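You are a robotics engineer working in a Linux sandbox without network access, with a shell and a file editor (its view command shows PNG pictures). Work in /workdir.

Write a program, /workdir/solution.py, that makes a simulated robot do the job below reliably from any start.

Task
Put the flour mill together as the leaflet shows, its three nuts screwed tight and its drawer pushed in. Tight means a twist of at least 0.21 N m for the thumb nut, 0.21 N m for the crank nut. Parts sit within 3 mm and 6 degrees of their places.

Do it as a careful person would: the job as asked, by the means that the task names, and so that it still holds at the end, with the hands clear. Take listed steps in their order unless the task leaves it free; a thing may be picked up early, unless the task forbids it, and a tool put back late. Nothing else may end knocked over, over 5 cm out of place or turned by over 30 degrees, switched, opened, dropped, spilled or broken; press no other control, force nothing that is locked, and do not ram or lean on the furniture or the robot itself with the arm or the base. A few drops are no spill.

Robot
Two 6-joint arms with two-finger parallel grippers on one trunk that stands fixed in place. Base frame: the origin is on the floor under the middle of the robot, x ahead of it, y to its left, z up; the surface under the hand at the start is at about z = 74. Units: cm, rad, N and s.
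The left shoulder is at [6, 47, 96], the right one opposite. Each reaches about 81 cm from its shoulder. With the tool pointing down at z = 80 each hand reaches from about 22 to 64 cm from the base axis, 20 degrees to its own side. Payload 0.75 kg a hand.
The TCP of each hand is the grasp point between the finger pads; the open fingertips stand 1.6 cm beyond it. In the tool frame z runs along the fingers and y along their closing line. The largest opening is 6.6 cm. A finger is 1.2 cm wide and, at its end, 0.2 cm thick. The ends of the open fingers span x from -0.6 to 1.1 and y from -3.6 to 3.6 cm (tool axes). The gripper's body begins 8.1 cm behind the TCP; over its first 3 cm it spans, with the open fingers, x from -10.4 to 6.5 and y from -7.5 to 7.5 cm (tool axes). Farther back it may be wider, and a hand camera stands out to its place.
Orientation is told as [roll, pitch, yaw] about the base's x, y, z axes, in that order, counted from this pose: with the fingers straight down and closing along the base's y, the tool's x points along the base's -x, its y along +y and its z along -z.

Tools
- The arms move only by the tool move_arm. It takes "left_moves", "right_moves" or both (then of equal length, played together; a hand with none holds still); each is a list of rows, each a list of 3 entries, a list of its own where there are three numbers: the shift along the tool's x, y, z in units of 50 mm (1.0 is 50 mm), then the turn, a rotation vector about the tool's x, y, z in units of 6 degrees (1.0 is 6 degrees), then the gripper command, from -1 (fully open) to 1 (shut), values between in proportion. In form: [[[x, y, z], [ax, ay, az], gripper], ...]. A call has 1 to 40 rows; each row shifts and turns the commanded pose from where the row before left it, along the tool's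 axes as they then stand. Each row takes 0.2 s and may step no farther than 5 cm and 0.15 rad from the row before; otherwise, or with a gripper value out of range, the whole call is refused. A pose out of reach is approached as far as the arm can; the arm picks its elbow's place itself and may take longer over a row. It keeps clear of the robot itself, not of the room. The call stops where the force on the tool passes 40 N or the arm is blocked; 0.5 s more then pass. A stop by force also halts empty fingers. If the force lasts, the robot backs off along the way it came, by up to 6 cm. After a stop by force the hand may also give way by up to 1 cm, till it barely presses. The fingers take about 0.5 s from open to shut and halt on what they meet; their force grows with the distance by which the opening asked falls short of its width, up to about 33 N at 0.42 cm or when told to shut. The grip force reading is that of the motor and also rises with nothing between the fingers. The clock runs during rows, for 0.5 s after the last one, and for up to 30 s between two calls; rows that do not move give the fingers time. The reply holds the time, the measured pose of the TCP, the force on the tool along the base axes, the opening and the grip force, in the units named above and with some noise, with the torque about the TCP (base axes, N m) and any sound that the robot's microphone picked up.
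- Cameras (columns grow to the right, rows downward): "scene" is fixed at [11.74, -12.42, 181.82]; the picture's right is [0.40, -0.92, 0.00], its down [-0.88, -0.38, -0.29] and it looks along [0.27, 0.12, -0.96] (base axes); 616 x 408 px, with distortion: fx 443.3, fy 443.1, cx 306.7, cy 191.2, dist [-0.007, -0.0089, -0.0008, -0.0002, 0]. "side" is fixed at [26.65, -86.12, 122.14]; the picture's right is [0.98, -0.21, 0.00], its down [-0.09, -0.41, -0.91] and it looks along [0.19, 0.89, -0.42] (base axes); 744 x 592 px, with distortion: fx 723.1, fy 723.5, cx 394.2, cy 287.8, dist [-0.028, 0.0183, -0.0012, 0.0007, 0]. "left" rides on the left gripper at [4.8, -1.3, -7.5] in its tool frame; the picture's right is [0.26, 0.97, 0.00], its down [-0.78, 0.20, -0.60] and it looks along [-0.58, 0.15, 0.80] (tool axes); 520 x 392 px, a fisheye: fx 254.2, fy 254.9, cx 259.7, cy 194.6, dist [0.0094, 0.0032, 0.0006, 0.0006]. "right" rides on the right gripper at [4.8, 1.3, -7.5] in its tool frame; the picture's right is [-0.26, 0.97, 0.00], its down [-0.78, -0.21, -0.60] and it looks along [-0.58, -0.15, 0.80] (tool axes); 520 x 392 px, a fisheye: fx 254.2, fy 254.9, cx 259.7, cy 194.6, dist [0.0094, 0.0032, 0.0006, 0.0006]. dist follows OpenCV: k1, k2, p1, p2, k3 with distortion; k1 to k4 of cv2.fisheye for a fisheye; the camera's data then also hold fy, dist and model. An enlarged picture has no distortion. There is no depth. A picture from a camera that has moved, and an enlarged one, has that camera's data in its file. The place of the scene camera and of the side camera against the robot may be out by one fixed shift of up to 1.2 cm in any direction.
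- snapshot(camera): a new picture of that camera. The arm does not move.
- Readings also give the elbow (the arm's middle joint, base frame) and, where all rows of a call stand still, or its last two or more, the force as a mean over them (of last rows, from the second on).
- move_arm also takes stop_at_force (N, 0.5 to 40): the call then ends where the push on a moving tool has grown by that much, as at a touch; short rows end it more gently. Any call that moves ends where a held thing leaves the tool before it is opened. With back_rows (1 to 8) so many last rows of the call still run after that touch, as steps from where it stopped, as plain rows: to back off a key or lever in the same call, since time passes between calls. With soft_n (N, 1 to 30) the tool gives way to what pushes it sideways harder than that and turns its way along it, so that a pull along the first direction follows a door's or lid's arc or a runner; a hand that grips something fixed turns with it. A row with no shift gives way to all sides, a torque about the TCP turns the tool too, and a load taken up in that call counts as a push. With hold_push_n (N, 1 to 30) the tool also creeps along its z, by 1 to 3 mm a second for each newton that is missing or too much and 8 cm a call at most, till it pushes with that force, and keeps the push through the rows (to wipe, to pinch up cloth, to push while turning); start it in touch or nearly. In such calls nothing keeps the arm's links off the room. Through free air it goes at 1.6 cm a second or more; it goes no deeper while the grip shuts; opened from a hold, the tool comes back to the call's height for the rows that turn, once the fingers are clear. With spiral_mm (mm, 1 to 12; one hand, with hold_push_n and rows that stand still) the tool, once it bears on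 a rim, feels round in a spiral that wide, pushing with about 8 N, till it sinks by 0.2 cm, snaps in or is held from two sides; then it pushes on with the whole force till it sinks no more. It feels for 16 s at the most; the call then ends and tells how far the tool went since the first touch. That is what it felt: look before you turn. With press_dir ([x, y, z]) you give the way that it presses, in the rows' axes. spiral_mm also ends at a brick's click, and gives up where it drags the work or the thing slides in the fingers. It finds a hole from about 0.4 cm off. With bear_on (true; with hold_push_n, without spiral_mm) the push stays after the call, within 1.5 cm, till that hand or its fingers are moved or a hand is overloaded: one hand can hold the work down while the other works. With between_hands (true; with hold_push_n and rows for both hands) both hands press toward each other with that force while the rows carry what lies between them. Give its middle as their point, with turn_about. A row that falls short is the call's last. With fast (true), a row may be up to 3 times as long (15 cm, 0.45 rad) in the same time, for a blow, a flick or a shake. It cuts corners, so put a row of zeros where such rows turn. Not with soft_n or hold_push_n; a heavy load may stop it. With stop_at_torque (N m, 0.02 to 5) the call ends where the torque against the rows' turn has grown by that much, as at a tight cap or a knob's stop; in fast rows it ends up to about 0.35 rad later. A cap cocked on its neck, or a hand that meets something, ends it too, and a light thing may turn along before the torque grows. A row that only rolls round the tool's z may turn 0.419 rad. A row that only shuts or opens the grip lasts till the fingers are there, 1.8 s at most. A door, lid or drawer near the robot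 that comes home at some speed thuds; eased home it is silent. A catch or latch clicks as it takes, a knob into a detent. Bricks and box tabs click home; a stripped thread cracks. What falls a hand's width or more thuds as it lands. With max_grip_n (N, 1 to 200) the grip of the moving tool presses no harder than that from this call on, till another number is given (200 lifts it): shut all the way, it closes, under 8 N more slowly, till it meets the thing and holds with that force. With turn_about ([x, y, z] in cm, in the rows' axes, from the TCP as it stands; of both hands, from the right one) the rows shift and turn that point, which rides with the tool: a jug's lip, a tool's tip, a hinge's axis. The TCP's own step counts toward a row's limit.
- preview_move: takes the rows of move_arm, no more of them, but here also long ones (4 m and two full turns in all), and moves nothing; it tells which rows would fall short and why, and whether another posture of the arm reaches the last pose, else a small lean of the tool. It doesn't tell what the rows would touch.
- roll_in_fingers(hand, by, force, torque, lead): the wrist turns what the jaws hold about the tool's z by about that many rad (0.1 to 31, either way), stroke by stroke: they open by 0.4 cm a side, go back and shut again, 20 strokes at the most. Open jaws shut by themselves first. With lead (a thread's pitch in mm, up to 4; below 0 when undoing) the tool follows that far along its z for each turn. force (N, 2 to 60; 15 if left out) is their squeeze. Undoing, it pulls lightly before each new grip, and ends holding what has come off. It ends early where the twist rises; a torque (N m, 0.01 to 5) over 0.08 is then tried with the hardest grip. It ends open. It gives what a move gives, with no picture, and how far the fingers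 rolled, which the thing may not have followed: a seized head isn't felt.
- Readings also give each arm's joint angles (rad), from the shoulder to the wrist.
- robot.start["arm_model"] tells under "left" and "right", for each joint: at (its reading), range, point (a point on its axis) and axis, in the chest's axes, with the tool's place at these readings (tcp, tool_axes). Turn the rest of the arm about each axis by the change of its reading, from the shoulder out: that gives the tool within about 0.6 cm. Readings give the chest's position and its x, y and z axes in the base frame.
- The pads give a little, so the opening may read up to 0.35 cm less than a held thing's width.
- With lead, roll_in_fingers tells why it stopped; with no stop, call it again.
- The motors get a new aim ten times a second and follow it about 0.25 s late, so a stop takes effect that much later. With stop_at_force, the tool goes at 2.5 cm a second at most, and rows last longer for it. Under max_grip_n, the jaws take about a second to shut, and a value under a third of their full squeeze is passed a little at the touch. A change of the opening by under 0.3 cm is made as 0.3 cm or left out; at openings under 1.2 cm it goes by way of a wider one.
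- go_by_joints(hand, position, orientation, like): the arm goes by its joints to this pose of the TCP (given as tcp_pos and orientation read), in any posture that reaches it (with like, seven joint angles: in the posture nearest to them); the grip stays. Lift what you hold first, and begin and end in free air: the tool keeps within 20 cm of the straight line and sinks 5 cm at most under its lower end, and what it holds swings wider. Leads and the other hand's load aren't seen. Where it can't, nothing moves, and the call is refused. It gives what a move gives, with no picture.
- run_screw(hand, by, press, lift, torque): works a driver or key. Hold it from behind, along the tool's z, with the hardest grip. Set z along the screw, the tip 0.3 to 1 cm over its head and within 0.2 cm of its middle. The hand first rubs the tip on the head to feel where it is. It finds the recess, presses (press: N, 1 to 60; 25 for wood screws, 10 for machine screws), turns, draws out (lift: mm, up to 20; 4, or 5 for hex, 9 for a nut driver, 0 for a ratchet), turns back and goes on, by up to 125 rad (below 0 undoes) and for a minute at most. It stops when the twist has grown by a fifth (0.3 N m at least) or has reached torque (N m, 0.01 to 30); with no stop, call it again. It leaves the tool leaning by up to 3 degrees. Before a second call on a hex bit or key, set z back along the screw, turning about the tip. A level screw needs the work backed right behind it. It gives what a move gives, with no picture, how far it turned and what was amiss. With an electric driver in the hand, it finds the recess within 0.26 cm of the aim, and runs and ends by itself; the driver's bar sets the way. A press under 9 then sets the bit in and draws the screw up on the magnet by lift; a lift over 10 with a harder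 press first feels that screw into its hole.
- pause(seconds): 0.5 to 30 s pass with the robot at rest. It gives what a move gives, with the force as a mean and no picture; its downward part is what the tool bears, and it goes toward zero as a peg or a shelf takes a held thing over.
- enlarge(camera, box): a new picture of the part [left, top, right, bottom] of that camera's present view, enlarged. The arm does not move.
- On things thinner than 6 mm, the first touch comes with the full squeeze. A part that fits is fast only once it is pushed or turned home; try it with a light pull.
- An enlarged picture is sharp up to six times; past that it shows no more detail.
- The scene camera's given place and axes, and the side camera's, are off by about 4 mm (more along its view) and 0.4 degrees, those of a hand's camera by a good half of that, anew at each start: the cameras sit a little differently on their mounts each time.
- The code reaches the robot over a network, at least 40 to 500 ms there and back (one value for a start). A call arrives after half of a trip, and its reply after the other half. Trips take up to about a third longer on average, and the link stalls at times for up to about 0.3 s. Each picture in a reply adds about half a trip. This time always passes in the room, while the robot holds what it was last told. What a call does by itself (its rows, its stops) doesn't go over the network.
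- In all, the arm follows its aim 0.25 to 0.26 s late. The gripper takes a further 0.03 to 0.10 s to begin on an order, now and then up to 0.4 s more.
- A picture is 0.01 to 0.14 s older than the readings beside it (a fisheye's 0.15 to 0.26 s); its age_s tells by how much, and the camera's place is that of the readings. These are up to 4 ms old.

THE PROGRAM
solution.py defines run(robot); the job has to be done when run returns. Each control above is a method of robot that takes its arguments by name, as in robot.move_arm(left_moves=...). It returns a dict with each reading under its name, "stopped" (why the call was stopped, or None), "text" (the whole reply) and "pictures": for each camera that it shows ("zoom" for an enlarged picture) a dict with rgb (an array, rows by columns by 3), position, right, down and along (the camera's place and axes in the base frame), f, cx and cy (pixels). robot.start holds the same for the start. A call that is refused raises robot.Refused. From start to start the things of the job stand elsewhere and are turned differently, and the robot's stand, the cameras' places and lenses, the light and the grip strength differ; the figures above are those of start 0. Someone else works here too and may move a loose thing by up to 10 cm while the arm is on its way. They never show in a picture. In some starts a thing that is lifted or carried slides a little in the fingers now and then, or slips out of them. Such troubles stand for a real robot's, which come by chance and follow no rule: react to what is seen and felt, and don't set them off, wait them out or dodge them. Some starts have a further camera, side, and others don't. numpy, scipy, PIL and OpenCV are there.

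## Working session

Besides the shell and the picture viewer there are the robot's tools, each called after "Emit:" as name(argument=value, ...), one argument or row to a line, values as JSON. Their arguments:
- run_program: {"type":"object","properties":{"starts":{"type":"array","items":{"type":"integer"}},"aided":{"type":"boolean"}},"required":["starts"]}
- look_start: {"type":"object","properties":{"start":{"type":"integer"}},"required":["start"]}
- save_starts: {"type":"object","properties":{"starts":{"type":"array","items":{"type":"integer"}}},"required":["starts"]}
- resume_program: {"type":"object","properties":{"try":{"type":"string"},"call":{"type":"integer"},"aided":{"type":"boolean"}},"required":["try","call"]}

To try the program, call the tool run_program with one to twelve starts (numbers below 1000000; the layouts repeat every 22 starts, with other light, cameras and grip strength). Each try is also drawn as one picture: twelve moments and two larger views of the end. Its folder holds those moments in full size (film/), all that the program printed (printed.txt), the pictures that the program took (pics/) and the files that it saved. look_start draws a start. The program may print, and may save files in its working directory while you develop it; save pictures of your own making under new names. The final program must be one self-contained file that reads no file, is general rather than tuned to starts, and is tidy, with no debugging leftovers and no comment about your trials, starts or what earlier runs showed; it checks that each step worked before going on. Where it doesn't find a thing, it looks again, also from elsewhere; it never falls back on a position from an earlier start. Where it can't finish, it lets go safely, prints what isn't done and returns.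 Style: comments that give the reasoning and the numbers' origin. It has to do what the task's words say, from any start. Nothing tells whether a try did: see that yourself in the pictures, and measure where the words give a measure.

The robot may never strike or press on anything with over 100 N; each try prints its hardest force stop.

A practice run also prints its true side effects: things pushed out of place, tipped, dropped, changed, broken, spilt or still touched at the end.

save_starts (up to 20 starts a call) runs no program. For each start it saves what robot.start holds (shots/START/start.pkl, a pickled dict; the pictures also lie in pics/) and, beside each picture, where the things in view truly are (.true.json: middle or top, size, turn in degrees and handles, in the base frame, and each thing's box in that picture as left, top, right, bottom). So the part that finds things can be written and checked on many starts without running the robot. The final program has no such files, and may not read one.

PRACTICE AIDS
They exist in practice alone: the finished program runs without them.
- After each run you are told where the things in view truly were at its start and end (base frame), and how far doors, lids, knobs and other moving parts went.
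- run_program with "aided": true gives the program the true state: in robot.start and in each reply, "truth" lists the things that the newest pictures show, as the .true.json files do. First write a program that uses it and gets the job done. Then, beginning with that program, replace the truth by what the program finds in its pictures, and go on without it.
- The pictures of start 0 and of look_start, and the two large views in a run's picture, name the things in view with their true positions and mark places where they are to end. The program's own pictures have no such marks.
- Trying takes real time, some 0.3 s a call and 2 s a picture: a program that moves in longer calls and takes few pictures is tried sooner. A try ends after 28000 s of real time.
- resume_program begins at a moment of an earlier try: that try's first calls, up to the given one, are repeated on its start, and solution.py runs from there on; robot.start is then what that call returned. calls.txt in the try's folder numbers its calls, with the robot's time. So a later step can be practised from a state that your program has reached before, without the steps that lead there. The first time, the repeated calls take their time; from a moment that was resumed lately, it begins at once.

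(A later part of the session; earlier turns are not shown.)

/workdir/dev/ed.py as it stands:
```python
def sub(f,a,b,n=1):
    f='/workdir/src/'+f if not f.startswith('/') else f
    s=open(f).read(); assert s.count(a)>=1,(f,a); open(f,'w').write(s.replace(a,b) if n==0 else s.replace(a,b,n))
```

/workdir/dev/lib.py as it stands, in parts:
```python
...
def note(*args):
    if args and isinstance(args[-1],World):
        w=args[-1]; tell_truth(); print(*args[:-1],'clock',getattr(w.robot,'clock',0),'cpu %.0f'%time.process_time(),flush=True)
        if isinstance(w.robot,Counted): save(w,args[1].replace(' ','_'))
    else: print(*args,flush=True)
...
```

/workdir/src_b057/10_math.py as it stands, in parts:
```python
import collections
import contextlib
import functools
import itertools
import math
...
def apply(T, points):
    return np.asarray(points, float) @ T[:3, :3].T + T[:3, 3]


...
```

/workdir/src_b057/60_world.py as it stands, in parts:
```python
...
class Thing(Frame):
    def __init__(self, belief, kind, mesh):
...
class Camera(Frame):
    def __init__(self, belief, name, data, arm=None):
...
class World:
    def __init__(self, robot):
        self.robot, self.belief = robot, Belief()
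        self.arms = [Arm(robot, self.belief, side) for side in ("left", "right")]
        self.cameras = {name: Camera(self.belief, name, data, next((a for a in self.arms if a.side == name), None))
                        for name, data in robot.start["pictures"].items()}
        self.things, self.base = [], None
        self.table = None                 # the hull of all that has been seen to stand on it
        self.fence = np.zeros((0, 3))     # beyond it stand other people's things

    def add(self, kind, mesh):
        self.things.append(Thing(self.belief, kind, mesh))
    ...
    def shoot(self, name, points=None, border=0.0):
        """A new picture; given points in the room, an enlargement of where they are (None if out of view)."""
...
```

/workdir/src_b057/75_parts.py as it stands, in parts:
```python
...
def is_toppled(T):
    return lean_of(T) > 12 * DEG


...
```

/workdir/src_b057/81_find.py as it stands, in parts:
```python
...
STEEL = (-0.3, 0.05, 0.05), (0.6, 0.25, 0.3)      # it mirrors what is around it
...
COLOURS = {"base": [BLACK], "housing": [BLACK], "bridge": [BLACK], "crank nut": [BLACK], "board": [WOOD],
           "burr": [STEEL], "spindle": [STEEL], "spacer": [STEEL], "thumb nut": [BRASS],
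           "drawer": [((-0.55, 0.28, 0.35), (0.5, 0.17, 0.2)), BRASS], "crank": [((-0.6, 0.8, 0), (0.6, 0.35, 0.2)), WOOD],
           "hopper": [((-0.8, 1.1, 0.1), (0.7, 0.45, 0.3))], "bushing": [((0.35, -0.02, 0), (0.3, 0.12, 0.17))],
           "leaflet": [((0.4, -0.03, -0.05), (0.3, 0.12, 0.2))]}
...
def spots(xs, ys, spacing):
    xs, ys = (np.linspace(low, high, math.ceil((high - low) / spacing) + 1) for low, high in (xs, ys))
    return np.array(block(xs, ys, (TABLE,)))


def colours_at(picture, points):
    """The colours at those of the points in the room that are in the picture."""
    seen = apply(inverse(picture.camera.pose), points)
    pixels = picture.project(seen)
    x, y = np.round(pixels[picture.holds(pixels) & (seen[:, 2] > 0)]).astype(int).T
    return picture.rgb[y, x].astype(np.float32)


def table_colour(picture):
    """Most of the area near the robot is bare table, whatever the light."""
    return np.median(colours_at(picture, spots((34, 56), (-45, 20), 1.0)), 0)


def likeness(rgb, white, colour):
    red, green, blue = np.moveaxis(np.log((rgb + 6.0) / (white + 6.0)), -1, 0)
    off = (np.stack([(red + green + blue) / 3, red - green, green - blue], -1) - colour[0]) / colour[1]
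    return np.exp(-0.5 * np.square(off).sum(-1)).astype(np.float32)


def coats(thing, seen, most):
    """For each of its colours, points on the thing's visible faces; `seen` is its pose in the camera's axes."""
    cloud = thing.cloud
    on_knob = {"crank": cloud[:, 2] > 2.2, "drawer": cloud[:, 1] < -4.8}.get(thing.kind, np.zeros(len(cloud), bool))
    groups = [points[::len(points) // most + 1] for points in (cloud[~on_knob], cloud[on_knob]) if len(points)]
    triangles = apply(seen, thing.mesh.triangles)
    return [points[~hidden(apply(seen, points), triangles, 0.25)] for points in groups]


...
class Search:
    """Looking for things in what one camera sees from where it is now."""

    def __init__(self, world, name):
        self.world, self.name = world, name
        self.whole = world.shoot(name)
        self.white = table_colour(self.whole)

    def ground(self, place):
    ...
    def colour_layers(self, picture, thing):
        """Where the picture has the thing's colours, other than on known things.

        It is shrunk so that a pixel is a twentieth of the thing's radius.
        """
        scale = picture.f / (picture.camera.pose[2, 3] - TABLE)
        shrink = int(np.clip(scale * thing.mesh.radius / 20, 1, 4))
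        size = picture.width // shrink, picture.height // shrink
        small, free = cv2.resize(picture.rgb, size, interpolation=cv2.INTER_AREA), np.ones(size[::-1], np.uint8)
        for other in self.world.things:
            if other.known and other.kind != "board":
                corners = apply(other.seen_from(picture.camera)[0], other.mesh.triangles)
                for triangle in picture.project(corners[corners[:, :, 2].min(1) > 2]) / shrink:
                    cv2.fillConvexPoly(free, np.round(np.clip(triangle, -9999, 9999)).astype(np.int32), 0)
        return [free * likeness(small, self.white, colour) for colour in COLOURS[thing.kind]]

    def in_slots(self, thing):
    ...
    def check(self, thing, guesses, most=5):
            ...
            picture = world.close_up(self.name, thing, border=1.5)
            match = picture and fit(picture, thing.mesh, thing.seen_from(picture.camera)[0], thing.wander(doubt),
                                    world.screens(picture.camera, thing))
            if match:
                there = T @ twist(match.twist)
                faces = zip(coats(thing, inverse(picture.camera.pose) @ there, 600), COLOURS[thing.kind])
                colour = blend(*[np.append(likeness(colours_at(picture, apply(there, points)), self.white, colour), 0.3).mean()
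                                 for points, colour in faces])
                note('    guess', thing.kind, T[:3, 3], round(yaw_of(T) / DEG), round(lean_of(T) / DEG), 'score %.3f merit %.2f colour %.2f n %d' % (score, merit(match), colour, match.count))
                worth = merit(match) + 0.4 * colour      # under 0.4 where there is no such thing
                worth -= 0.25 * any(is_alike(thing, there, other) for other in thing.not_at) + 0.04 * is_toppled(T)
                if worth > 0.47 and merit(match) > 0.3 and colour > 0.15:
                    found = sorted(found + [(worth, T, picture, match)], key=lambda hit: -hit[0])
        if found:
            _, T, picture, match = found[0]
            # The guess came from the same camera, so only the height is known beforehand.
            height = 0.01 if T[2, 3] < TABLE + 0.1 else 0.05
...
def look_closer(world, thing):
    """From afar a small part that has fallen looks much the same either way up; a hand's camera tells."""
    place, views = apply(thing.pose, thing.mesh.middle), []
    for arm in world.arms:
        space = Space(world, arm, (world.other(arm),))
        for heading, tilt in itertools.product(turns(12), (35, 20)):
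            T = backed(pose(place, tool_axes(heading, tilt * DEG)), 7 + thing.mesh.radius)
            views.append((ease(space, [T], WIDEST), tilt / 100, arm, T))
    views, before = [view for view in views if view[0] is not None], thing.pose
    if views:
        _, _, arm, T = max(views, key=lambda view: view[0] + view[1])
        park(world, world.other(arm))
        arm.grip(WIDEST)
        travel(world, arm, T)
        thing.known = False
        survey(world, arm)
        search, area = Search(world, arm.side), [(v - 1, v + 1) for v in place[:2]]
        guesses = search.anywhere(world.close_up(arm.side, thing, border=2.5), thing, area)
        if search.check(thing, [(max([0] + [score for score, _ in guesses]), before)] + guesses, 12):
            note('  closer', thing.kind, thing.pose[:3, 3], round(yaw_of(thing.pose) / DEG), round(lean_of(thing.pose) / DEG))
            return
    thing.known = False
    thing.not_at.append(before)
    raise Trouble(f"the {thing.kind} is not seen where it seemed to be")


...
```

```bash
cd /workdir; for k in 132 133 134 135; do echo "=== $k"; grep -v '^   fit\|route\|  sink\|  over' runs/057_start$k/log.txt | awk '/#####/{p=1} p' | cut -c1-190 | head -90; done
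```

```text
=== 132
##### thumb nut clock 82.3 cpu 37
== saved 50 thumb_nut clock 82.3
  take thumb nut right (0,35 toll 0.0) -0.34 30 15
DROPPED thumb nut
    guess thumb nut [36.65  6.33 75.5 ] 0 180 score 0.313 merit 0.51 colour 0.54 n 207
    guess thumb nut [36.83  6.16 74.  ] 0 0 score 0.257 merit 0.64 colour 0.50 n 259
    guess thumb nut [37.22  6.53 75.4 ] 110 90 score 0.207 merit 0.35 colour 0.69 n 211
    guess thumb nut [35.94  5.7  75.4 ] -51 90 score 0.206 merit 0.35 colour 0.72 n 195
    guess thumb nut [35.59  5.89 75.4 ] -73 90 score 0.199 merit 0.36 colour 0.73 n 196
    guess thumb nut [36.88  6.98 75.4 ] 155 90 score 0.197 merit 0.29 colour 0.62 n 208
    guess thumb nut [36.64  6.25 73.98] 0 4 score 0.213 merit 0.68 colour 0.38 n 365
    guess thumb nut [36.64  6.53 75.5 ] 0 180 score 0.213 merit 0.43 colour 0.43 n 304
    guess thumb nut [36.11  5.32 75.4 ] -7 90 score 0.166 merit 0.17 colour 0.42 n 301
    guess thumb nut [35.62  5.64 75.4 ] -51 90 score 0.160 merit 0.20 colour 0.50 n 295
    guess thumb nut [35.79  5.38 75.4 ] -29 90 score 0.151 merit 0.32 colour 0.53 n 259
    guess thumb nut [37.06  6.66 75.4 ] 133 90 score 0.150 merit 0.34 colour 0.24 n 364
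    guess thumb nut [35.44  5.65 75.4 ] -73 90 score 0.128 merit 0.22 colour 0.36 n 312
  closer thumb nut [36.4   6.23 74.09] 0 0
   truth thumb nut [36.1, 5.6, 74.7] yaw 51.0 tilt 0 | belief [36.4   6.23 74.84] yaw 0.0 tilt 0.3
   truth thumb nut [36.1, 5.6, 74.7] yaw 51.0 tilt 0 | belief [36.4   6.23 74.84] yaw 0.0 tilt 0.3
RECOVERED thumb nut lean 0.295873431967632
      truth: thumb nut [36.1, 5.6, 74.7] yaw 51.0 tilt 0
##### spacer clock 144.8 cpu 44
== saved 109 spacer clock 144.8
  take spacer left (0,42 toll 0.0) -0.63 0 345
DROPPED spacer
    guess spacer [53.99 33.62 75.98] -93 0 score 0.043 merit 0.15 colour 0.52 n 203
    guess spacer [ 54.53 -15.58  74.8 ] 8 90 score 0.217 merit 0.48 colour 0.75 n 172
    guess spacer [33.74 -6.49 74.8 ] 92 90 score 0.193 merit 0.27 colour 0.72 n 184
    guess spacer [49.86 44.54 74.8 ] -83 90 score 0.192 merit 0.49 colour 0.65 n 136
    guess spacer [26.1  -6.21 74.8 ] 8 90 score 0.189 merit 0.43 colour 0.71 n 211
    guess spacer [ 25.27 -13.34  74.8 ] -91 90 score 0.189 merit 0.30 colour 0.73 n 208
    guess spacer [ 25.93 -18.    74.8 ] 8 90 score 0.185 merit 0.40 colour 0.75 n 208
    guess spacer [54.3  -9.51 74.8 ] -168 90 score 0.183 merit 0.44 colour 0.75 n 198
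    guess spacer [26.39  2.37 74.8 ] -176 90 score 0.181 merit 0.44 colour 0.73 n 229
    guess spacer [ 42.64 -10.83  74.8 ] -83 90 score 0.181 merit 0.74 colour 0.61 n 109
    guess spacer [56.66  6.78 74.8 ] -176 90 score 0.174 merit 0.17 colour 0.70 n 139
    guess spacer [ 43.83 -13.17  74.8 ] -76 90 score 0.012 merit 0.18 colour 0.13 n 71
    guess spacer [ 45.79 -13.1   74.8 ] -76 90 score 0.012 merit 0.16 colour 0.15 n 33
    guess spacer [ 46.34 -11.83  74.  ] 0 0 score 0.011 merit 0.14 colour 0.05 n 157
    guess spacer [ 52.46 -15.59  74.8 ] 61 90 score 0.009 merit 0.23 colour 0.10 n 72
!! the spacer is not seen where it seemed to be call 177 clock 219.7
      truth: spacer [35.9, -7.3, 74.8] yaw 3.0 tilt 90
spacer: the spacer is not seen where it seemed to be; trying again
    guess spacer [54.21 33.72 75.99] -93 0 score 0.039 merit 0.13 colour 0.52 n 200
    guess spacer [ 54.46 -15.81  74.8 ] 8 90 score 0.211 merit 0.48 colour 0.75 n 172
    guess spacer [49.59 44.42 74.8 ] -83 90 score 0.198 merit 0.52 colour 0.64 n 132
    guess spacer [26.1  -6.21 74.8 ] 8 90 score 0.185 merit 0.44 colour 0.71 n 211
    guess spacer [54.3  -9.51 74.8 ] -168 90 score 0.184 merit 0.43 colour 0.75 n 198
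    guess spacer [56.61  6.16 74.8 ] -176 90 score 0.180 merit 0.03 colour 0.70 n 121
    guess spacer [ 25.86 -17.78  74.8 ] 8 90 score 0.179 merit 0.41 colour 0.75 n 202
    guess spacer [33.96 -6.42 74.8 ] 92 90 score 0.178 merit 0.28 colour 0.71 n 187
    guess spacer [26.39  2.37 74.8 ] -176 90 score 0.174 merit 0.42 colour 0.73 n 224
    guess spacer [ 25.01 -12.54  74.8 ] -99 90 score 0.171 merit 0.31 colour 0.73 n 171
    guess spacer [26.25 34.26 74.8 ] -176 90 score 0.170 merit 0.34 colour 0.78 n 235
    guess spacer [49.59 44.19 74.8 ] -82 90 score 0.000 merit 0.82 colour nan n 66
    guess spacer [55.59 35.5  76.8 ] 15 90 score nan merit 0.15 colour nan n 47
    guess spacer [56.73 35.81 76.8 ] 31 90 score nan merit 0.19 colour nan n 160
    guess spacer [57.74 36.42 76.8 ] 46 90 score nan merit 0.18 colour nan n 170
    guess spacer [58.55 37.27 76.8 ] 61 90 score nan merit 0.16 colour nan n 210
    guess spacer [59.11 38.3  76.8 ] 77 90 score nan merit 0.37 colour nan n 140
    guess spacer [59.37 39.45 76.8 ] 92 90 score nan merit 0.42 colour nan n 120
    guess spacer [59.32 40.63 76.8 ] 108 90 score nan merit 0.37 colour nan n 152
    guess spacer [58.96 41.75 76.8 ] 123 90 score nan merit 0.12 colour nan n 215
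    guess spacer [58.32 42.73 76.8 ] 138 90 score nan merit 0.14 colour nan n 82
    guess spacer [57.44 43.51 76.8 ] 154 90 score nan merit 0.05 colour nan n 212
!! the spacer is not seen where it seemed to be call 225 clock 255.7
spacer: the spacer is not seen where it seemed to be; trying again
    guess spacer [54.07 33.1  76.02] -93 0 score 0.038 merit 0.14 colour 0.47 n 188
    guess spacer [ 54.46 -15.82  74.8 ] 8 90 score 0.211 merit 0.47 colour 0.75 n 174
    guess spacer [33.69 -6.5  74.8 ] 92 90 score 0.192 merit 0.31 colour 0.72 n 182
    guess spacer [26.1  -6.21 74.8 ] 8 90 score 0.190 merit 0.44 colour 0.71 n 214
    guess spacer [49.65 44.39 74.8 ] -83 90 score 0.189 merit 0.60 colour 0.65 n 116
    guess spacer [ 42.4  -10.89  74.8 ] -83 90 score 0.188 merit 0.73 colour 0.61 n 110
    guess spacer [ 25.71 -18.06  74.8 ] 8 90 score 0.186 merit 0.40 colour 0.75 n 208
    guess spacer [54.29 -9.51 74.8 ] -168 90 score 0.181 merit 0.32 colour 0.74 n 193
    guess spacer [24.95 -5.45 74.8 ] -91 90 score 0.177 merit 0.26 colour 0.71 n 185
    guess spacer [ 25.26 -13.34  74.8 ] -91 90 score 0.177 merit 0.29 colour 0.73 n 192
    guess spacer [56.61  6.16 74.8 ] -176 90 score 0.176 merit 0.01 colour 0.70 n 106
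    guess spacer [ 54.48 -15.82  74.8 ] 8 90 score 0.101 merit 0.24 colour 0.27 n 210
    guess spacer [54.03 -5.99 74.8 ] -168 90 score 0.101 merit 0.31 colour 0.16 n 246
    guess spacer [54.24 -3.31 74.8 ] -176 90 score 0.074 merit 0.39 colour 0.50 n 189
    guess spacer [ 54.55 -12.96  74.8 ] 8 90 score 0.066 merit 0.19 colour 0.39 n 203
  closer spacer [54.18 -2.68 75.35] -176 83
   truth spacer [35.9, -7.3, 74.8] yaw 3.0 tilt 90 | belief [53.98 -7.04 75.91] yaw -176.1 tilt 82.6
!! no hand can get at the spacer call 266 clock 290.3
spacer: no hand can get at the spacer; trying again
   truth spacer [35.9, -7.3, 74.8] yaw 3.0 tilt 90 | belief [53.98 -7.04 75.91] yaw -176.1 tilt 82.6
!! no hand can get at the spacer call 267 clock 290.3
FAILED spacer no hand can get at the spacer
=== 133
##### bushing clock 64.4 cpu 24
== saved 52 bushing clock 64.4
  take bushing left (0,35 toll 0.0) -0.76 150 240
DROPPED bushing
    guess bushing [39.51 24.71 76.03] 80 0 score 0.009 merit 0.12 colour 0.06 n 265
    guess bushing [27.82  0.12 74.  ] 0 0 score 0.322 merit 0.63 colour 0.61 n 257
    guess bushing [27.9  -0.13 75.9 ] 0 180 score 0.251 merit 0.45 colour 0.69 n 251
    guess bushing [48.93 49.8  74.69] -9 63 score 0.212 merit 0.32 colour 0.65 n 158
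    guess bushing [48.85 49.36 75.3 ] -9 90 score 0.202 merit 0.21 colour 0.68 n 187
    guess bushing [28.13  0.22 74.01] 0 1 score 0.000 merit 0.70 colour 0.00 n 403
!! the bushing is not seen where it seemed to be call 102 clock 121.5
      truth: bushing [27.9, 0.2, 75.0] yaw 89.0 tilt 0
bushing: the bushing is not seen where it seemed to be; trying again
    guess bushing [39.8  24.81 76.03] 80 0 score 0.009 merit 0.09 colour 0.06 n 266
    guess bushing [27.92  0.19 74.  ] 0 0 score 0.312 merit 0.64 colour 0.61 n 257
    guess bushing [27.9  -0.13 75.9 ] 0 180 score 0.250 merit 0.44 colour 0.69 n 260
    guess bushing [48.93 49.8  74.69] -9 63 score 0.212 merit 0.29 colour 0.72 n 205
    guess bushing [48.98 49.62 75.3 ] -9 90 score 0.200 merit 0.21 colour 0.69 n 188
    guess bushing [26.41  0.39 74.69] -97 63 score 0.195 merit 0.38 colour 0.73 n 265
    guess bushing [28.03  0.23 75.85] -167 177 score 0.000 merit 0.25 colour 0.00 n 347
!! the bushing is not seen where it seemed to be call 134 clock 144.3
bushing: the bushing is not seen where it seemed to be; trying again
    guess bushing [39.82 24.82 76.03] 80 0 score 0.009 merit 0.09 colour 0.06 n 267
    guess bushing [27.91  0.19 74.  ] 0 0 score 0.306 merit 0.64 colour 0.62 n 257
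    guess bushing [27.99 -0.06 75.9 ] 0 180 score 0.246 merit 0.43 colour 0.70 n 254
    guess bushing [48.93 49.79 74.69] -9 63 score 0.219 merit 0.29 colour 0.73 n 204
    guess bushing [26.41  0.39 74.69] -97 63 score 0.198 merit 0.37 colour 0.74 n 266
    guess bushing [48.99 49.47 75.3 ] -9 90 score 0.197 merit 0.21 colour 0.69 n 189
    guess bushing [26.48 -0.18 74.69] -75 63 score 0.184 merit 0.42 colour 0.73 n 268
    guess bushing [27.41  0.13 74.64] -74 48 score 0.000 merit 0.21 colour 0.01 n 198
!! the bushing is not seen where it seemed to be call 167 clock 167.4
bushing: the bushing is not seen where it seemed to be; trying again
    guess bushing [39.83 24.83 76.03] 80 0 score 0.010 merit 0.08 colour 0.05 n 264
    guess bushing [27.91  0.19 74.  ] 0 0 score 0.306 merit 0.64 colour 0.61 n 257
    guess bushing [27.9  -0.12 75.9 ] 0 180 score 0.246 merit 0.45 colour 0.69 n 252
    guess bushing [48.93 49.79 74.69] -9 63 score 0.213 merit 0.32 colour 0.65 n 158
    guess bushing [48.99 49.47 75.3 ] -9 90 score 0.200 merit 0.21 colour 0.66 n 188
    guess bushing [26.41  0.39 74.69] -97 63 score 0.196 merit 0.37 colour 0.74 n 268
    guess bushing [28.74 -0.48 74.69] 66 63 score 0.188 merit 0.21 colour 0.55 n 224
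    guess bushing [28.24  0.27 74.01] 0 1 score 0.000 merit 0.71 colour 0.00 n 403
!! the bushing is not seen where it seemed to be call 200 clock 190.5
FAILED bushing the bushing is not seen where it seemed to be
calls 201 clock 197.0 cpu 44
=== 134
##### crank nut clock 79.3 cpu 30
== saved 50 crank_nut clock 79.3
  take crank nut left (22,35 toll 0.0) -0.54 315 225
DROPPED crank nut
    guess crank nut [45.19 12.59 76.01] -92 0 score 0.005 merit 0.20 colour 0.01 n 108
    guess crank nut [36.15  3.7  74.  ] 38 0 score 0.485 merit 0.84 colour 0.63 n 100
    guess crank nut [36.15  3.7  74.  ] 19 0 score 0.388 merit 0.80 colour 0.63 n 97
    guess crank nut [36.41  3.88 76.7 ] 0 180 score 0.365 merit 0.56 colour 0.76 n 158
    guess crank nut [36.51  3.88 76.7 ] 0 180 score 0.319 merit 0.51 colour 0.70 n 149
    guess crank nut [37.1   4.93 74.83] 169 69 score 0.298 merit 0.40 colour 0.58 n 122
    guess crank nut [35.98  3.61 74.01] 36 1 score 0.183 merit 0.79 colour 0.25 n 157
    guess crank nut [37.05  5.38 74.83] 169 69 score 0.146 merit 0.46 colour 0.28 n 142
    guess crank nut [35.99  3.72 74.  ] 19 0 score 0.134 merit 0.77 colour 0.26 n 156
  closer crank nut [35.87  3.65 74.22] 35 1
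   truth crank nut [37.0, 3.2, 75.3] yaw 81.0 tilt 0 | belief [35.86  3.64 75.57] yaw 35.5 tilt 0.5
   truth crank nut [37.0, 3.2, 75.3] yaw 81.0 tilt 0 | belief [35.86  3.64 75.57] yaw 35.5 tilt 0.5
RECOVERED crank nut lean 0.5019911186969557
      truth: crank nut [37.0, 3.2, 75.3] yaw 81.0 tilt 0
##### hopper clock 159.8 cpu 39
== saved 106 hopper clock 159.8
  take hopper right (0,36 toll 0.0) -0.16 150 165
DROPPED hopper
    guess hopper [ 37.15 -26.55  76.2 ] 174 67 score 0.244 merit 0.73 colour 0.59 n 794
    guess hopper [ 36.75 -26.59  76.16] 175 67 score 0.235 merit 0.80 colour 0.46 n 876
    guess hopper [ 38.82 -26.84  76.2 ] 147 67 score 0.167 merit 0.19 colour 0.52 n 898
  closer hopper [ 36.73 -26.6   76.28] 175 67
   truth hopper [37.6, -29.4, 77.3] yaw 50.0 tilt 67 | belief [ 36.7  -29.03  77.31] yaw 175.4 tilt 67.0
  aside hopper [ 37. -24.] 0 0
  take hopper right (0,36 toll 0.0) -0.24 60 315
   truth hopper [38.1, -24.2, 76.6] yaw 151.0 tilt 0 | belief [ 37.1  -23.84  76.65] yaw -44.0 tilt 0.0
RECOVERED hopper lean 0.0021667098143027864
calls 181 clock 263.1 cpu 55
=== 135
##### spindle clock 63.5 cpu 25
== saved 52 spindle clock 63.5
  take bushing left (0,35 toll 0.0) -1.03 0 90
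  gate 1.05
      wiggle [-0.09  0.02  0.86] [-0.7   0.4   0.18]
   seat [-0.01 -0.01  0.03] [-0.08  0.07 -0.28]
   check lower bushing -0.01 0.03 0.06 0.2 90
  take spindle left (75,42 toll 0.0) -0.63 90 270
DROPPED spindle
    guess spindle [52.7  33.35 74.46] -89 0 score 0.084 merit 0.24 colour 0.39 n 186
    guess spindle [54.37  1.3  74.  ] 0 0 score 0.200 merit 0.25 colour 0.86 n 204
    guess spindle [36.51 -1.61 75.11] -81 93 score 0.185 merit 0.28 colour 0.75 n 448
    guess spindle [39.52 -0.12 75.11] 9 93 score 0.184 merit 0.33 colour 0.83 n 368
    guess spindle [39.06 16.48 75.11] -170 93 score 0.179 merit 0.67 colour 0.82 n 124
    guess spindle [53.77  2.17 74.  ] 44 0 score 0.179 merit 0.17 colour 0.89 n 221
    guess spindle [54.32  1.44 75.11] -170 93 score 0.177 merit 0.40 colour 0.55 n 93
    guess spindle [53.64 15.81 74.  ] 44 0 score 0.174 merit 0.18 colour 0.87 n 229
    guess spindle [38.41 -1.   75.11] -85 93 score 0.170 merit 0.22 colour 0.75 n 349
    guess spindle [54.04  2.68 74.  ] 62 0 score 0.168 merit 0.15 colour 0.89 n 230
    guess spindle [39.55 14.01 75.11] -174 93 score 0.167 merit 0.36 colour 0.62 n 469
    guess spindle [37.89 -1.16 75.11] 0 93 score 0.072 merit 0.32 colour 0.22 n 406
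    guess spindle [38.41 15.   75.11] -170 93 score 0.070 merit 0.24 colour 0.23 n 396
    guess spindle [38.37  0.28 75.11] 4 93 score 0.067 merit 0.35 colour 0.22 n 309
    guess spindle [38.63 13.24 75.11] -178 93 score 0.059 merit 0.26 colour 0.24 n 462
    guess spindle [34.64  2.54 75.11] -14 93 score 0.055 merit 0.22 colour 0.28 n 379
    guess spindle [40.18 -1.14 75.11] 22 93 score 0.054 merit 0.33 colour 0.25 n 450
    guess spindle [34.18 12.76 75.11] -147 93 score 0.051 merit 0.16 colour 0.26 n 472
    guess spindle [39.17 -2.88 75.11] 9 93 score 0.049 merit 0.28 colour 0.25 n 278
    guess spindle [38.44 16.04 75.11] 177 93 score 0.049 merit 0.26 colour 0.23 n 452
    guess spindle [38.87  1.27 75.11] 18 93 score 0.048 merit 0.27 colour 0.22 n 421
    guess spindle [40.48 16.31 75.11] 173 93 score 0.047 merit 0.19 colour 0.22 n 429
    guess spindle [36.2  12.39 75.11] -152 93 score 0.045 merit 0.27 colour 0.28 n 478
!! the spindle is not seen where it seemed to be call 156 clock 193.3
      truth: bushing [46.1, 8.0, 80.7] yaw -1.0 tilt 0
      truth: spindle [37.3, 5.9, 74.7] yaw 161.0 tilt 93
spindle: the spindle is not seen where it seemed to be; trying again
    guess spindle [52.77 33.43 74.46] -88 0 score 0.078 merit 0.25 colour 0.38 n 186
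    guess spindle [54.04  0.89 74.  ] 62 0 score 0.205 merit 0.16 colour 0.90 n 226
    guess spindle [53.86 15.9  74.  ] 53 0 score 0.202 merit 0.18 colour 0.90 n 206
    guess spindle [ 46.13 -12.05  74.  ] 84 0 score 0.197 merit 0.10 colour 0.16 n 165
    guess spindle [54.54  1.53 75.11] -170 93 score 0.188 merit 0.24 colour 0.67 n 277
    guess spindle [54.59  1.39 74.  ] 4 0 score 0.183 merit 0.21 colour 0.84 n 198
    guess spindle [53.94  1.74 74.  ] 40 0 score 0.182 merit 0.17 colour 0.92 n 202
    guess spindle [39.14  0.78 75.11] 4 93 score 0.182 merit 0.66 colour 0.84 n 163
    guess spindle [39.63 15.13 75.11] -174 93 score 0.176 merit 0.34 colour 0.81 n 416
    guess spindle [54.01 17.07 74.  ] 18 0 score 0.175 merit 0.21 colour 0.56 n 141
    guess spindle [37.09 -1.52 75.11] -81 93 score 0.172 merit 0.29 colour 0.75 n 476
    guess spindle [37.26 -2.37 75.11] 0 93 score 0.059 merit 0.46 colour 0.14 n 356
    guess spindle [39.79 15.44 75.11] 177 93 score 0.049 merit 0.17 colour 0.17 n 406
    guess spindle [38.31 13.69 75.11] -174 93 score 0.047 merit 0.27 colour 0.11 n 407
    guess spindle [36.65  0.52 75.11] -6 93 score 0.043 merit 0.36 colour 0.11 n 377
    guess spindle [40.27 13.67 75.11] 168 93 score 0.032 merit 0.15 colour 0.13 n 361
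    guess spindle [39.22  0.9  75.11] 13 93 score 0.031 merit 0.25 colour 0.11 n 429
    guess spindle [41.2  -3.34 75.11] 18 93 score 0.027 merit 0.22 colour 0.16 n 447
    guess spindle [34.93 -0.92 75.11] -19 93 score 0.026 merit 0.20 colour 0.13 n 340
    guess spindle [34.03  1.39 75.11] -23 93 score 0.024 merit 0.17 colour 0.11 n 304
    guess spindle [40.44 -0.4  75.11] 18 93 score 0.023 merit 0.33 colour 0.22 n 445
    guess spindle [38.64 10.75 74.  ] 84 0 score 0.023 merit 0.22 colour 0.15 n 308
    guess spindle [38.91  7.95 74.  ] 89 0 score 0.023 merit 0.27 colour 0.14 n 335
!! the spindle is not seen where it seemed to be call 203 clock 223.9
spindle: the spindle is not seen where it seemed to be; trying again
    guess spindle [52.76 33.48 74.46] -88 0 score 0.084 merit 0.23 colour 0.38 n 183
    guess spindle [54.06  2.06 74.  ] 53 0 score 0.200 merit 0.18 colour 0.88 n 235
    guess spindle [53.78 16.11 74.  ] 53 0 score 0.188 merit 0.19 colour 0.48 n 161
    guess spindle [36.99 -1.43 75.11] -81 93 score 0.186 merit 0.28 colour 0.76 n 470
    guess spindle [62.34 54.77 75.11] 102 93 score 0.184 merit 0.33 colour 0.86 n 437
    guess spindle [ 46.35 -11.95  74.  ] 84 0 score 0.183 merit 0.11 colour 0.38 n 169
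    guess spindle [39.14  0.76 75.11] 4 93 score 0.182 merit 0.25 colour 0.82 n 280
    guess spindle [39.07 15.11 75.11] -170 93 score 0.182 merit 0.31 colour 0.82 n 307
    guess spindle [54.35  0.78 74.  ] 89 0 score 0.180 merit 0.31 colour 0.57 n 158
    guess spindle [54.54  1.52 75.11] -170 93 score 0.179 merit 0.24 colour 0.72 n 297
    guess spindle [54.   17.08 74.  ] 18 0 score 0.179 merit 0.20 colour 0.56 n 135
    guess spindle [61.5  54.31 75.11] 103 93 score 0.154 merit 0.32 colour 0.13 n 335
    guess spindle [44.4  58.6  75.11] -94 93 score 0.154 merit 0.25 colour 0.56 n 328
    guess spindle [60.95 55.74 75.11] 89 93 score 0.116 merit 0.34 colour 0.45 n 410
    guess spindle [58.38 56.24 75.11] 93 93 score 0.110 merit 0.30 colour 0.49 n 338
    guess spindle [46.93 57.31 75.11] -85 93 score 0.105 merit 0.25 colour 0.47 n 387
    guess spindle [50.21 57.27 74.  ] 80 0 score 0.100 merit 0.29 colour 0.43 n 296
    guess spindle [64.08 56.96 75.11] 97 93 score 0.100 merit 0.11 colour 0.29 n 394
  closer spindle [61.16 57.15 75.92] 101 92
  aside spindle [35.71 -9.14] 45 93
  take spindle left (0,90 up toll 1.7) -3.5 90 90
!! the spindle is not where it was call 253 clock 271.5
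spindle: the spindle is not where it was; trying again
    guess spindle [52.82 33.46 74.46] -88 0 score 0.081 merit 0.22 colour 0.41 n 186
    guess spindle [54.25  0.99 74.  ] 62 0 score 0.198 merit 0.18 colour 0.89 n 221
    guess spindle [54.23 17.16 74.  ] 18 0 score 0.196 merit 0.23 colour 0.55 n 135
    guess spindle [36.97 -1.42 75.11] -81 93 score 0.187 merit 0.30 colour 0.75 n 473
    guess spindle [54.54  1.53 75.11] -170 93 score 0.186 merit 0.46 colour 0.55 n 181
    guess spindle [39.14  0.78 75.11] 4 93 score 0.183 merit 0.34 colour 0.81 n 300
```

```bash
cd /workdir && ls runs/057_start132/pics | grep -v json | grep scene | tr '\n' ' '; echo; ls runs/057_start135/pics | grep -v json | grep scene | tr '\n' ' '; python3 - <<'E'
import cv2,glob,numpy as np
rows=[]
for k in (132,135):
    fs=sorted(glob.glob(f'runs/057_start{k}/pics/*_scene.png'))
    print(fs)
E
```

```text
000_scene.png 020_scene.png 044_scene.png 104_scene.png 171_scene.png 221_scene.png 271_scene.png 
000_scene.png 019_scene.png 043_scene.png 148_scene.png 198_scene.png 247_scene.png 299_scene.png 347_scene.png ['runs/057_start132/pics/000_scene.png', 'runs/057_start132/pics/020_scene.png', 'runs/057_start132/pics/044_scene.png', 'runs/057_start132/pics/104_scene.png', 'runs/057_start132/pics/171_scene.png', 'runs/057_start132/pics/221_scene.png', 'runs/057_start132/pics/271_scene.png']
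['runs/057_start135/pics/000_scene.png', 'runs/057_start135/pics/019_scene.png', 'runs/057_start135/pics/043_scene.png', 'runs/057_start135/pics/148_scene.png', 'runs/057_start135/pics/198_scene.png', 'runs/057_start135/pics/247_scene.png', 'runs/057_start135/pics/299_scene.png', 'runs/057_start135/pics/347_scene.png']
```

```bash
cd /workdir && python3 - <<'E'
import cv2,glob,numpy as np
rows=[]
for k,a,b in ((132,'044','171'),(135,'043','148')):
    A,B=[cv2.imread(f'runs/057_start{k}/pics/{n}_scene.png') for n in (a,b)]
    la,lb=[np.log(cv2.GaussianBlur(x.astype(np.float32),(0,0),1)+8) for x in (A,B)]
    d=lb-la; print(np.median(d,(0,1))); d-=np.median(d,(0,1)); print(np.percentile(np.abs(d).max(2),[50,80,90,95]))
    D=np.uint8(np.clip(128+d*400,0,255))
    rows.append(np.hstack([B,D]))
cv2.imwrite('pics/m.png',cv2.resize(np.vstack(rows),None,fx=1.3,fy=1.3))
E
```

```text
[6.2465668e-05 1.3017654e-04 1.7118454e-04]
[0.00913954 0.01846027 0.02675452 0.03785956]
[0.00033569 0.0003674  0.00040436]
[0.0158515  0.0306982  0.04521699 0.06917418]
```

View /workdir/pics/m.png

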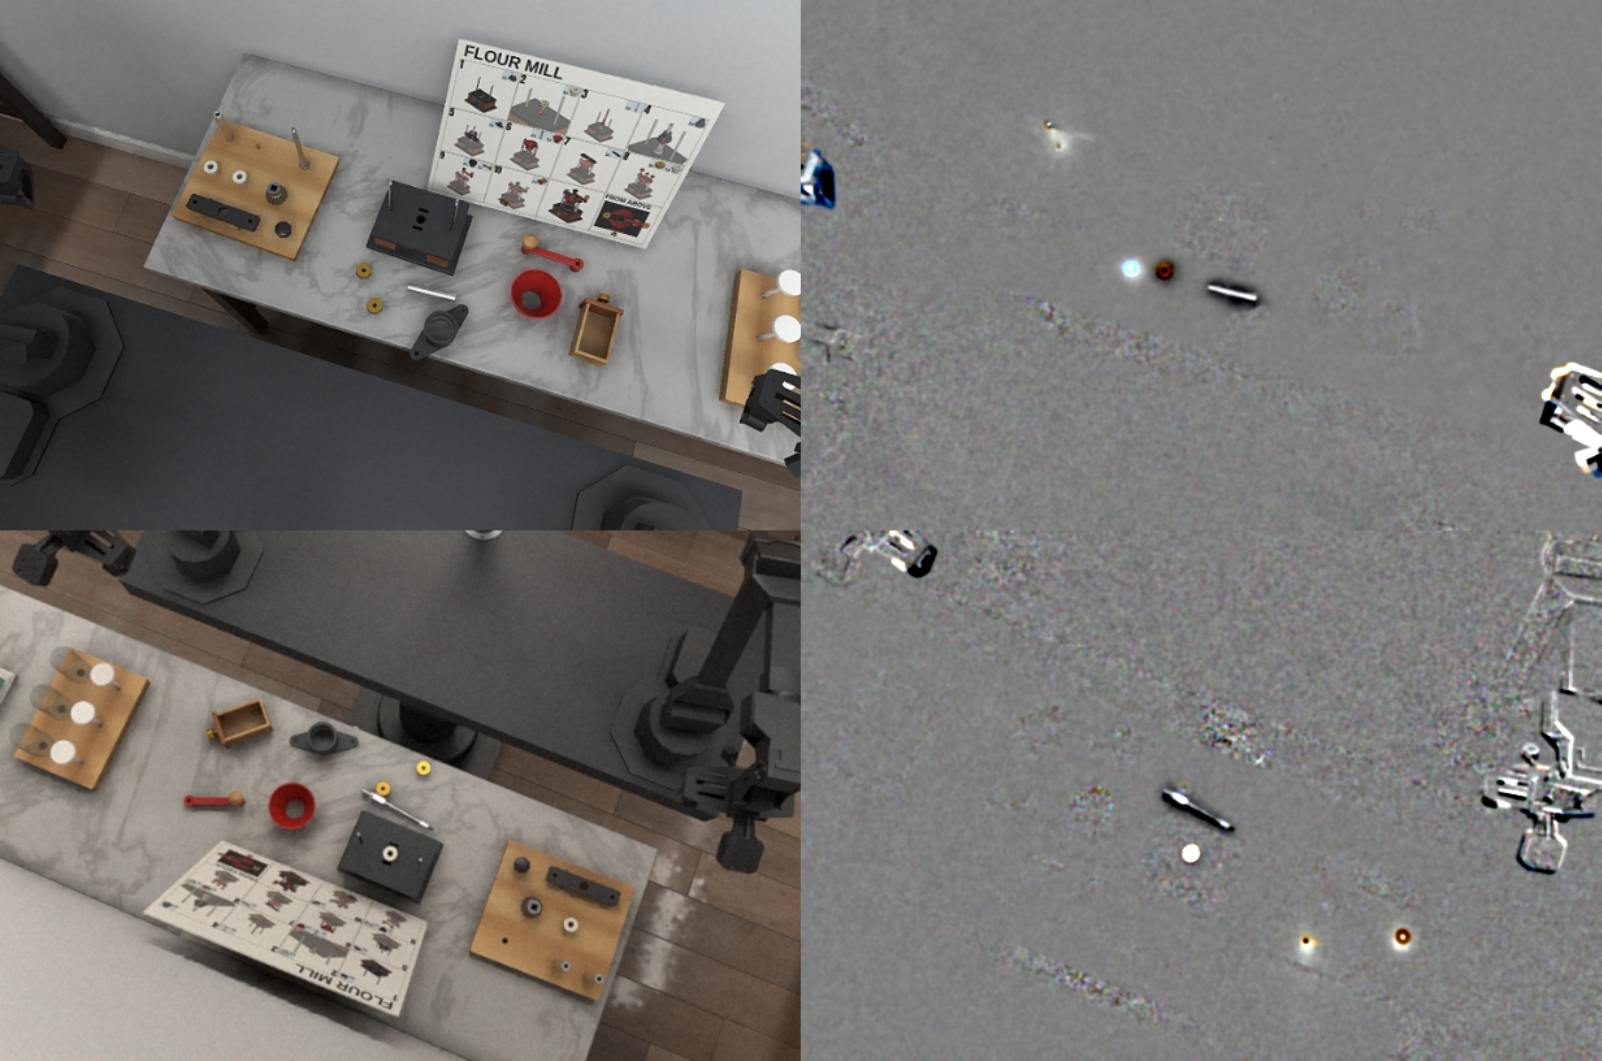

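```bash
cd /workdir && ls runs/057_start133/pics | grep -v json | sed -n '80,112p' | tr '\n' ' '; python3 - <<'E'
import cv2,glob,numpy as np
fs=sorted(glob.glob('runs/057_start133/pics/*.png'))
i=[k for k,f in enumerate(fs) if ('_left' in f or '_right' in f) and 95<int(f.split('/')[-1][:3])<112]
print([fs[k] for k in i])
E
grep -n "^   fit" runs/057_start133/log.txt | awk '$3>=92 && $3<=102' | cut -c1-140; sed -n 1,60p src/30_vision.py
```

```text
134_zoom.png 135_zoom.png 136_zoom.png 137_scene.png 138_zoom.png 139_zoom.png 140_zoom.png 141_zoom.png 142_zoom.png 143_zoom.png 148_right.png 149_right.png 150_zoom.png 151_zoom.png 155_zoom.png 156_zoom.png 157_zoom.png 158_zoom.png 159_zoom.png 160_zoom.png 161_zoom.png 162_zoom.png 163_zoom.png 164_zoom.png 165_zoom.png 166_zoom.png 167_zoom.png 168_zoom.png 169_zoom.png 170_zoom.png 171_scene.png 172_zoom.png 173_zoom.png []
119:   fit 92 bushing   sc f3482 sup 0.63 odd 0.8 n  257 d [ 3.1  1.   1.  -0.3  1.5 -0. ] 0.02s
121:   fit 93 bushing   sc f3482 sup 0.45 odd 1.3 n  251 d [-0.3 -3.2  5.7  0.2  2.5 -0.5] 0.02s
123:   fit 94 bushing   sc f3460 sup 0.37 odd 5.3 n  158 d [  8.2   2.6 -16.9  -8.8 -13.4  -1.2] 0.02s
125:   fit 95 bushing   sc f3460 sup 0.22 odd 3.7 n  187 d [-3.3  0.8  2.7 14.6 -6.6  0.1] 0.03s
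128:   fit 99 base      ri f 254 sup 0.59 odd 1.7 n  709 d [-0.3  3.2  2.5  0.3  0.1 -0.1] 0.05s
129:   fit 99 housing   ri f 254 sup 0.34 odd 1.0 n   54 d [-0.8 -0.   0.6  0.1 -0.   0.2] 0.01s
130:   fit 99 crank     ri f 254 sup 0.38 odd 0.6 n  117 d [-0.1  0.5 -0.4  0.  -0.1 -0.1] 0.01s
131:   fit 99 hopper    ri f 254 sup 0.56 odd 2.9 n  443 d [-2.  -1.1  0.8  0.1  0.1  0.1] 0.02s
132:   fit 99 thumb nut ri f 254 sup 0.52 odd 0.8 n  133 d [-0.2  0.  -0.1 -0.   0.   0.1] 0.01s
133:   fit 102 bushing   ri f1198 sup 0.70 odd 0.3 n  403 d [-0.2  0.5  1.1  0.3 -1.1  0.3] 0.03s

# ---------------------------------------------------------------------------
# Pictures: finding a mesh's edges in them
# ---------------------------------------------------------------------------

class Picture:
    """One picture with its lens. Points are given in the camera's own axes."""

    def __init__(self, data):
        self.rgb = np.asarray(data["rgb"])[..., :3]
        self.height, self.width = self.rgb.shape[:2]
        self.f, self.fy = data["f"], data.get("fy", data["f"])
        self.centre = np.array([data["cx"], data["cy"]])
        self.model, self.dist = data.get("model"), data.get("dist")
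        u, _, v = np.linalg.svd(np.array([data["right"], data["down"], data["along"]], float).T)
        self.told = pose(data["position"], u @ v)
        # The root evens out the contrast of black and of bright parts.
        self.tone = np.sqrt(self.rgb.astype(np.float32) + 12)
        self._blurred, self._fields = {}, {}

    def project(self, points):
        x, y, z = np.moveaxis(np.asarray(points, float), -1, 0)
        k = self.dist
        if self.model == "fisheye":
            r = np.maximum(np.hypot(x, y), 1e-9)
            t = np.arctan2(r, z)
            scale = t * (1 + k[0] * t ** 2 + k[1] * t ** 4 + k[2] * t ** 6 + k[3] * t ** 8) / r
            x, y = x * scale, y * scale
        else:
            z = np.maximum(z, 1e-3)
            x, y = x / z, y / z
            if k is not None:
                r2 = np.minimum(x * x + y * y, 1.5)
                g = 1 + k[0] * r2 + k[1] * r2 ** 2 + k[4] * r2 ** 3
                x, y = (x * g + 2 * k[2] * x * y + k[3] * (r2 + 2 * x * x),
                        y * g + k[2] * (r2 + 2 * y * y) + 2 * k[3] * x * y)
        return np.stack([self.f * x, self.fy * y], -1) + self.centre

    def ray(self, pixels):
        pixels = np.asarray(pixels, float)
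        aim = pixels
        for _ in range(6):
            x, y = np.moveaxis((aim - self.centre) / (self.f, self.fy), -1, 0)
            if self.model == "fisheye":
                t = np.maximum(np.hypot(x, y), 1e-9)
                ray = np.stack([x * np.sin(t) / t, y * np.sin(t) / t, np.cos(t)], -1)
            else:
                ray = unit(np.stack([x, y, np.ones_like(x)], -1))
            aim = aim + pixels - self.project(ray)
        return ray

    def holds(self, pixels, margin=3):
        inside = ((pixels >= margin) & (pixels <= (self.width - 1 - margin, self.height - 1 - margin))).all(-1)
        if self.model == "fisheye":  # beyond 64 degrees lies the lens's dark rim
            inside &= np.linalg.norm(pixels - self.centre, axis=-1) < 1.12 * self.f
        return inside

    def blurred(self, sigma):
        if sigma not in self._blurred:
            self._blurred[sigma] = cv2.GaussianBlur(self.tone, (0, 0), sigma)
```

```bash
cd /workdir && python3 - <<'E'
import cv2,glob,numpy as np
ims=[cv2.resize(cv2.imread(f'runs/057_start133/pics/{n}.png'),(520,392)) for n in ('149_right','150_zoom','151_zoom')]
cv2.imwrite('pics/m.png',np.hstack(ims))
E
```

```text
(no output)
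```

View /workdir/pics/m.png

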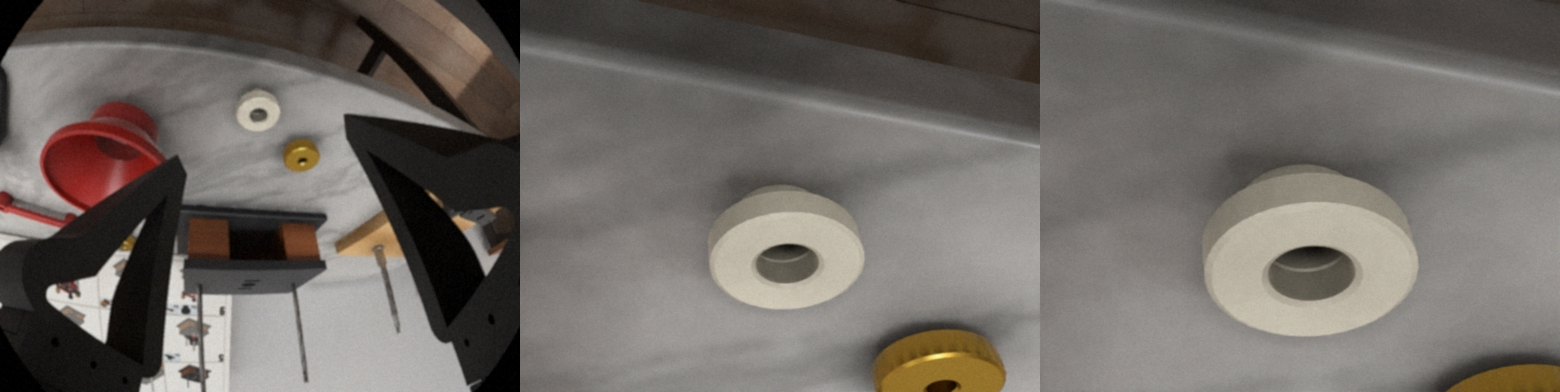

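```bash
cd /workdir && export OMP_NUM_THREADS=1 && head -30 src/10_math.py && cd dev && python3 - <<'E'
from ed import sub
F='81_find.py'
sub(F,'''def table_colour(picture):
    """Most of the area near the robot is bare table, whatever the light."""
    return np.median(colours_at(picture, spots((34, 56), (-45, 20), 1.0)), 0)
''','''def table_colour(picture, area=((34, 56), (-45, 20))):
    """Most of the area near the robot is bare table, whatever the light."""
    colours = colours_at(picture, spots(*area, 1.0))
    return np.median(colours if len(colours) else picture.rgb.reshape(-1, 3), 0)


def changes_since(first, picture):
    """A copy of a fixed camera's picture that holds 1 where it differs from the first; grain alone makes about 3 %."""
    change = np.subtract(*[np.log(cv2.GaussianBlur(np.float32(p.rgb), (0, 0), 0.8) + 15) for p in (picture, first)])
    size = np.abs(change - np.median(change, (0, 1))).max(2)
    changes = copy.copy(picture)
    changes.rgb = np.clip(cv2.morphologyEx(size, cv2.MORPH_CLOSE, np.ones((3, 3))) / 0.12 - 0.5, 0, 1)
    return changes
''')
sub(F,'''    def __init__(self, world, name):
        self.world, self.name = world, name
        self.whole = world.shoot(name)
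        self.white = table_colour(self.whole)
''','''    def __init__(self, world, name, *bare):
        self.world, self.name = world, name
        self.whole = world.shoot(name)
        self.white = table_colour(self.whole, *bare)
        if name == "scene":
            world.first_view = world.first_view or self.whole
            world.changes = changes_since(world.first_view, self.whole)
''')
sub(F,'''        return [free * likeness(small, self.white, colour) for colour in COLOURS[thing.kind]]
''','''        layers = [free * likeness(small, self.white, colour) for colour in COLOURS[thing.kind]]
        if thing.fell and picture is self.whole and self.name == "scene":     # it lies where the scene has changed
            changed = free * cv2.resize(self.world.changes.rgb, size, interpolation=cv2.INTER_AREA)
            return [changed] if mirrors(thing) else [layer * (0.3 + 0.7 * changed) for layer in layers]
        return layers
''')
sub(F,'''def coats(thing, seen, most):''','''def mirrors(thing):
    """Steel that lies on the table may have any brightness."""
    return COLOURS[thing.kind] == [STEEL]


def coats(thing, seen, most):''')
sub(F,'''                note('    guess',''','''                if mirrors(thing) and is_toppled(T):     # the scene camera may not see the place, so it has no veto
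                    colour = max(0.16, np.append(colours_at(world.changes, apply(there, thing.cloud)), 0).mean())
                note('    guess',''')
sub(F,'''        search, area = Search(world, arm.side), [(v - 1, v + 1) for v in place[:2]]
''','''        area, around = ([(v - half, v + half) for v in place[:2]] for half in (1, thing.mesh.radius + 4))
        search = Search(world, arm.side, around)
''')
sub('60_world.py','''        self.fence = np.zeros((0, 3))     # beyond it stand other people's things
''','''        self.fence = np.zeros((0, 3))     # beyond it stand other people's things
        self.first_view = self.changes = None     # the scene camera's first picture, and what has changed in it
''')
sub('10_math.py','import contextlib\n','import contextlib\nimport copy\n')
E
cd .. && cat /tmp/t9.py | head -40
```

```text
import collections
import contextlib
import functools
import itertools
import math

import cv2
import numpy as np
from scipy.spatial import ConvexHull, cKDTree

# ---------------------------------------------------------------------------
# Poses: 4 x 4 matrices, in cm and rad
# ---------------------------------------------------------------------------

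DEG = math.pi / 180
UP = np.array([0.0, 0.0, 1.0])
FINGERS_DOWN = np.diag([-1.0, 1.0, -1.0])  # the tool's axes at roll = pitch = yaw = 0
TABLE = 74.0                               # the table top's height, from the task


def norm(v):
    return float(np.linalg.norm(v))


def unit(v):
    v = np.asarray(v, float)
    return v / np.maximum(np.linalg.norm(v, axis=-1, keepdims=True), 1e-12)


def wrap(angle, period=2 * math.pi):
import sys; sys.path.insert(0,'/workdir/dev')
import lib
from lib import *
import json,glob,copy
from PIL import Image
def data(p):
    j=json.load(open(p)); j['rgb']=np.array(Image.open(p[:-5]+'.png').convert('RGB')); return j
rng=np.random.default_rng(0)
def trial(blob,side,path,mode,noise):
    w,_=pickle.loads(blob); arm=[a for a in w.arms if a.side==side][0]; cam=w.cameras[side]
    for a in w.arms: a.oriented=True; a.gap=6.6
    o=w.other(arm); o.q=o.need(rest_pose(o)); o._pose=None
    pic=Picture(data(path)); pic.camera=cam; arm.read(pic.told@inverse(cam.told)); arm.forget(); arm.nudge(noise*HIDDEN)
    for t in w.things: t.loosen(sigmas((0.1,0.1,0),(0,0,0.5)))
    w.shoot=lambda n:pic
    if mode=='old':
        near=[t for t in w.things if t.known and t.parent is None and norm(t.pose[:3,3]-arm.pose[:3,3])<48]
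        seen={t:w.see(pic,t,PUSHED[:1]) for t in sorted(near,key=lambda t:-t.mesh.radius)}
    else:
        arm.oriented=mode=='noleaf'; seen=survey(w,arm,48)[1]
    return seen.get(w.base), sum(v is True for v in seen.values()), sum(v is False for v in seen.values()), arm.pose[:3,3]
tot=collections.Counter()
for d in sorted(glob.glob('runs/05[36]_*'))[int(sys.argv[1])::2]:
    log=open(d+'/log.txt').read()
    if 'base move' in log and '122' not in d: continue
    blob=open(sorted(glob.glob(d+'/state/*'))[0],'rb').read()
    for side in ('left','right'):
        ps=sorted(glob.glob(d+f'/pics/0[0-9][0-9]_{side}.json'))[1:]
        ps=[p for p in ps if json.load(open(p))['position'][0]>27 and 100<json.load(open(p))['position'][2]<112][:1]
        for p in ps:
            out=[]
            for k in range(3):
                noise=rng.normal(size=len(HIDDEN))*(0,0.7,1.0)[k]
                for mode in ('old','noleaf','new'):
                    r=trial(blob,side,p,mode,noise); ok=bool(r[0]) and r[1]>2*r[2]; tot[mode,ok]+=1
                    out.append('%s%d/%d'%('' if ok else '!!',r[1],r[2]))
                out.append('|')
            print(d[5:],side,*out,flush=True)
print(sorted(tot.items()))
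```

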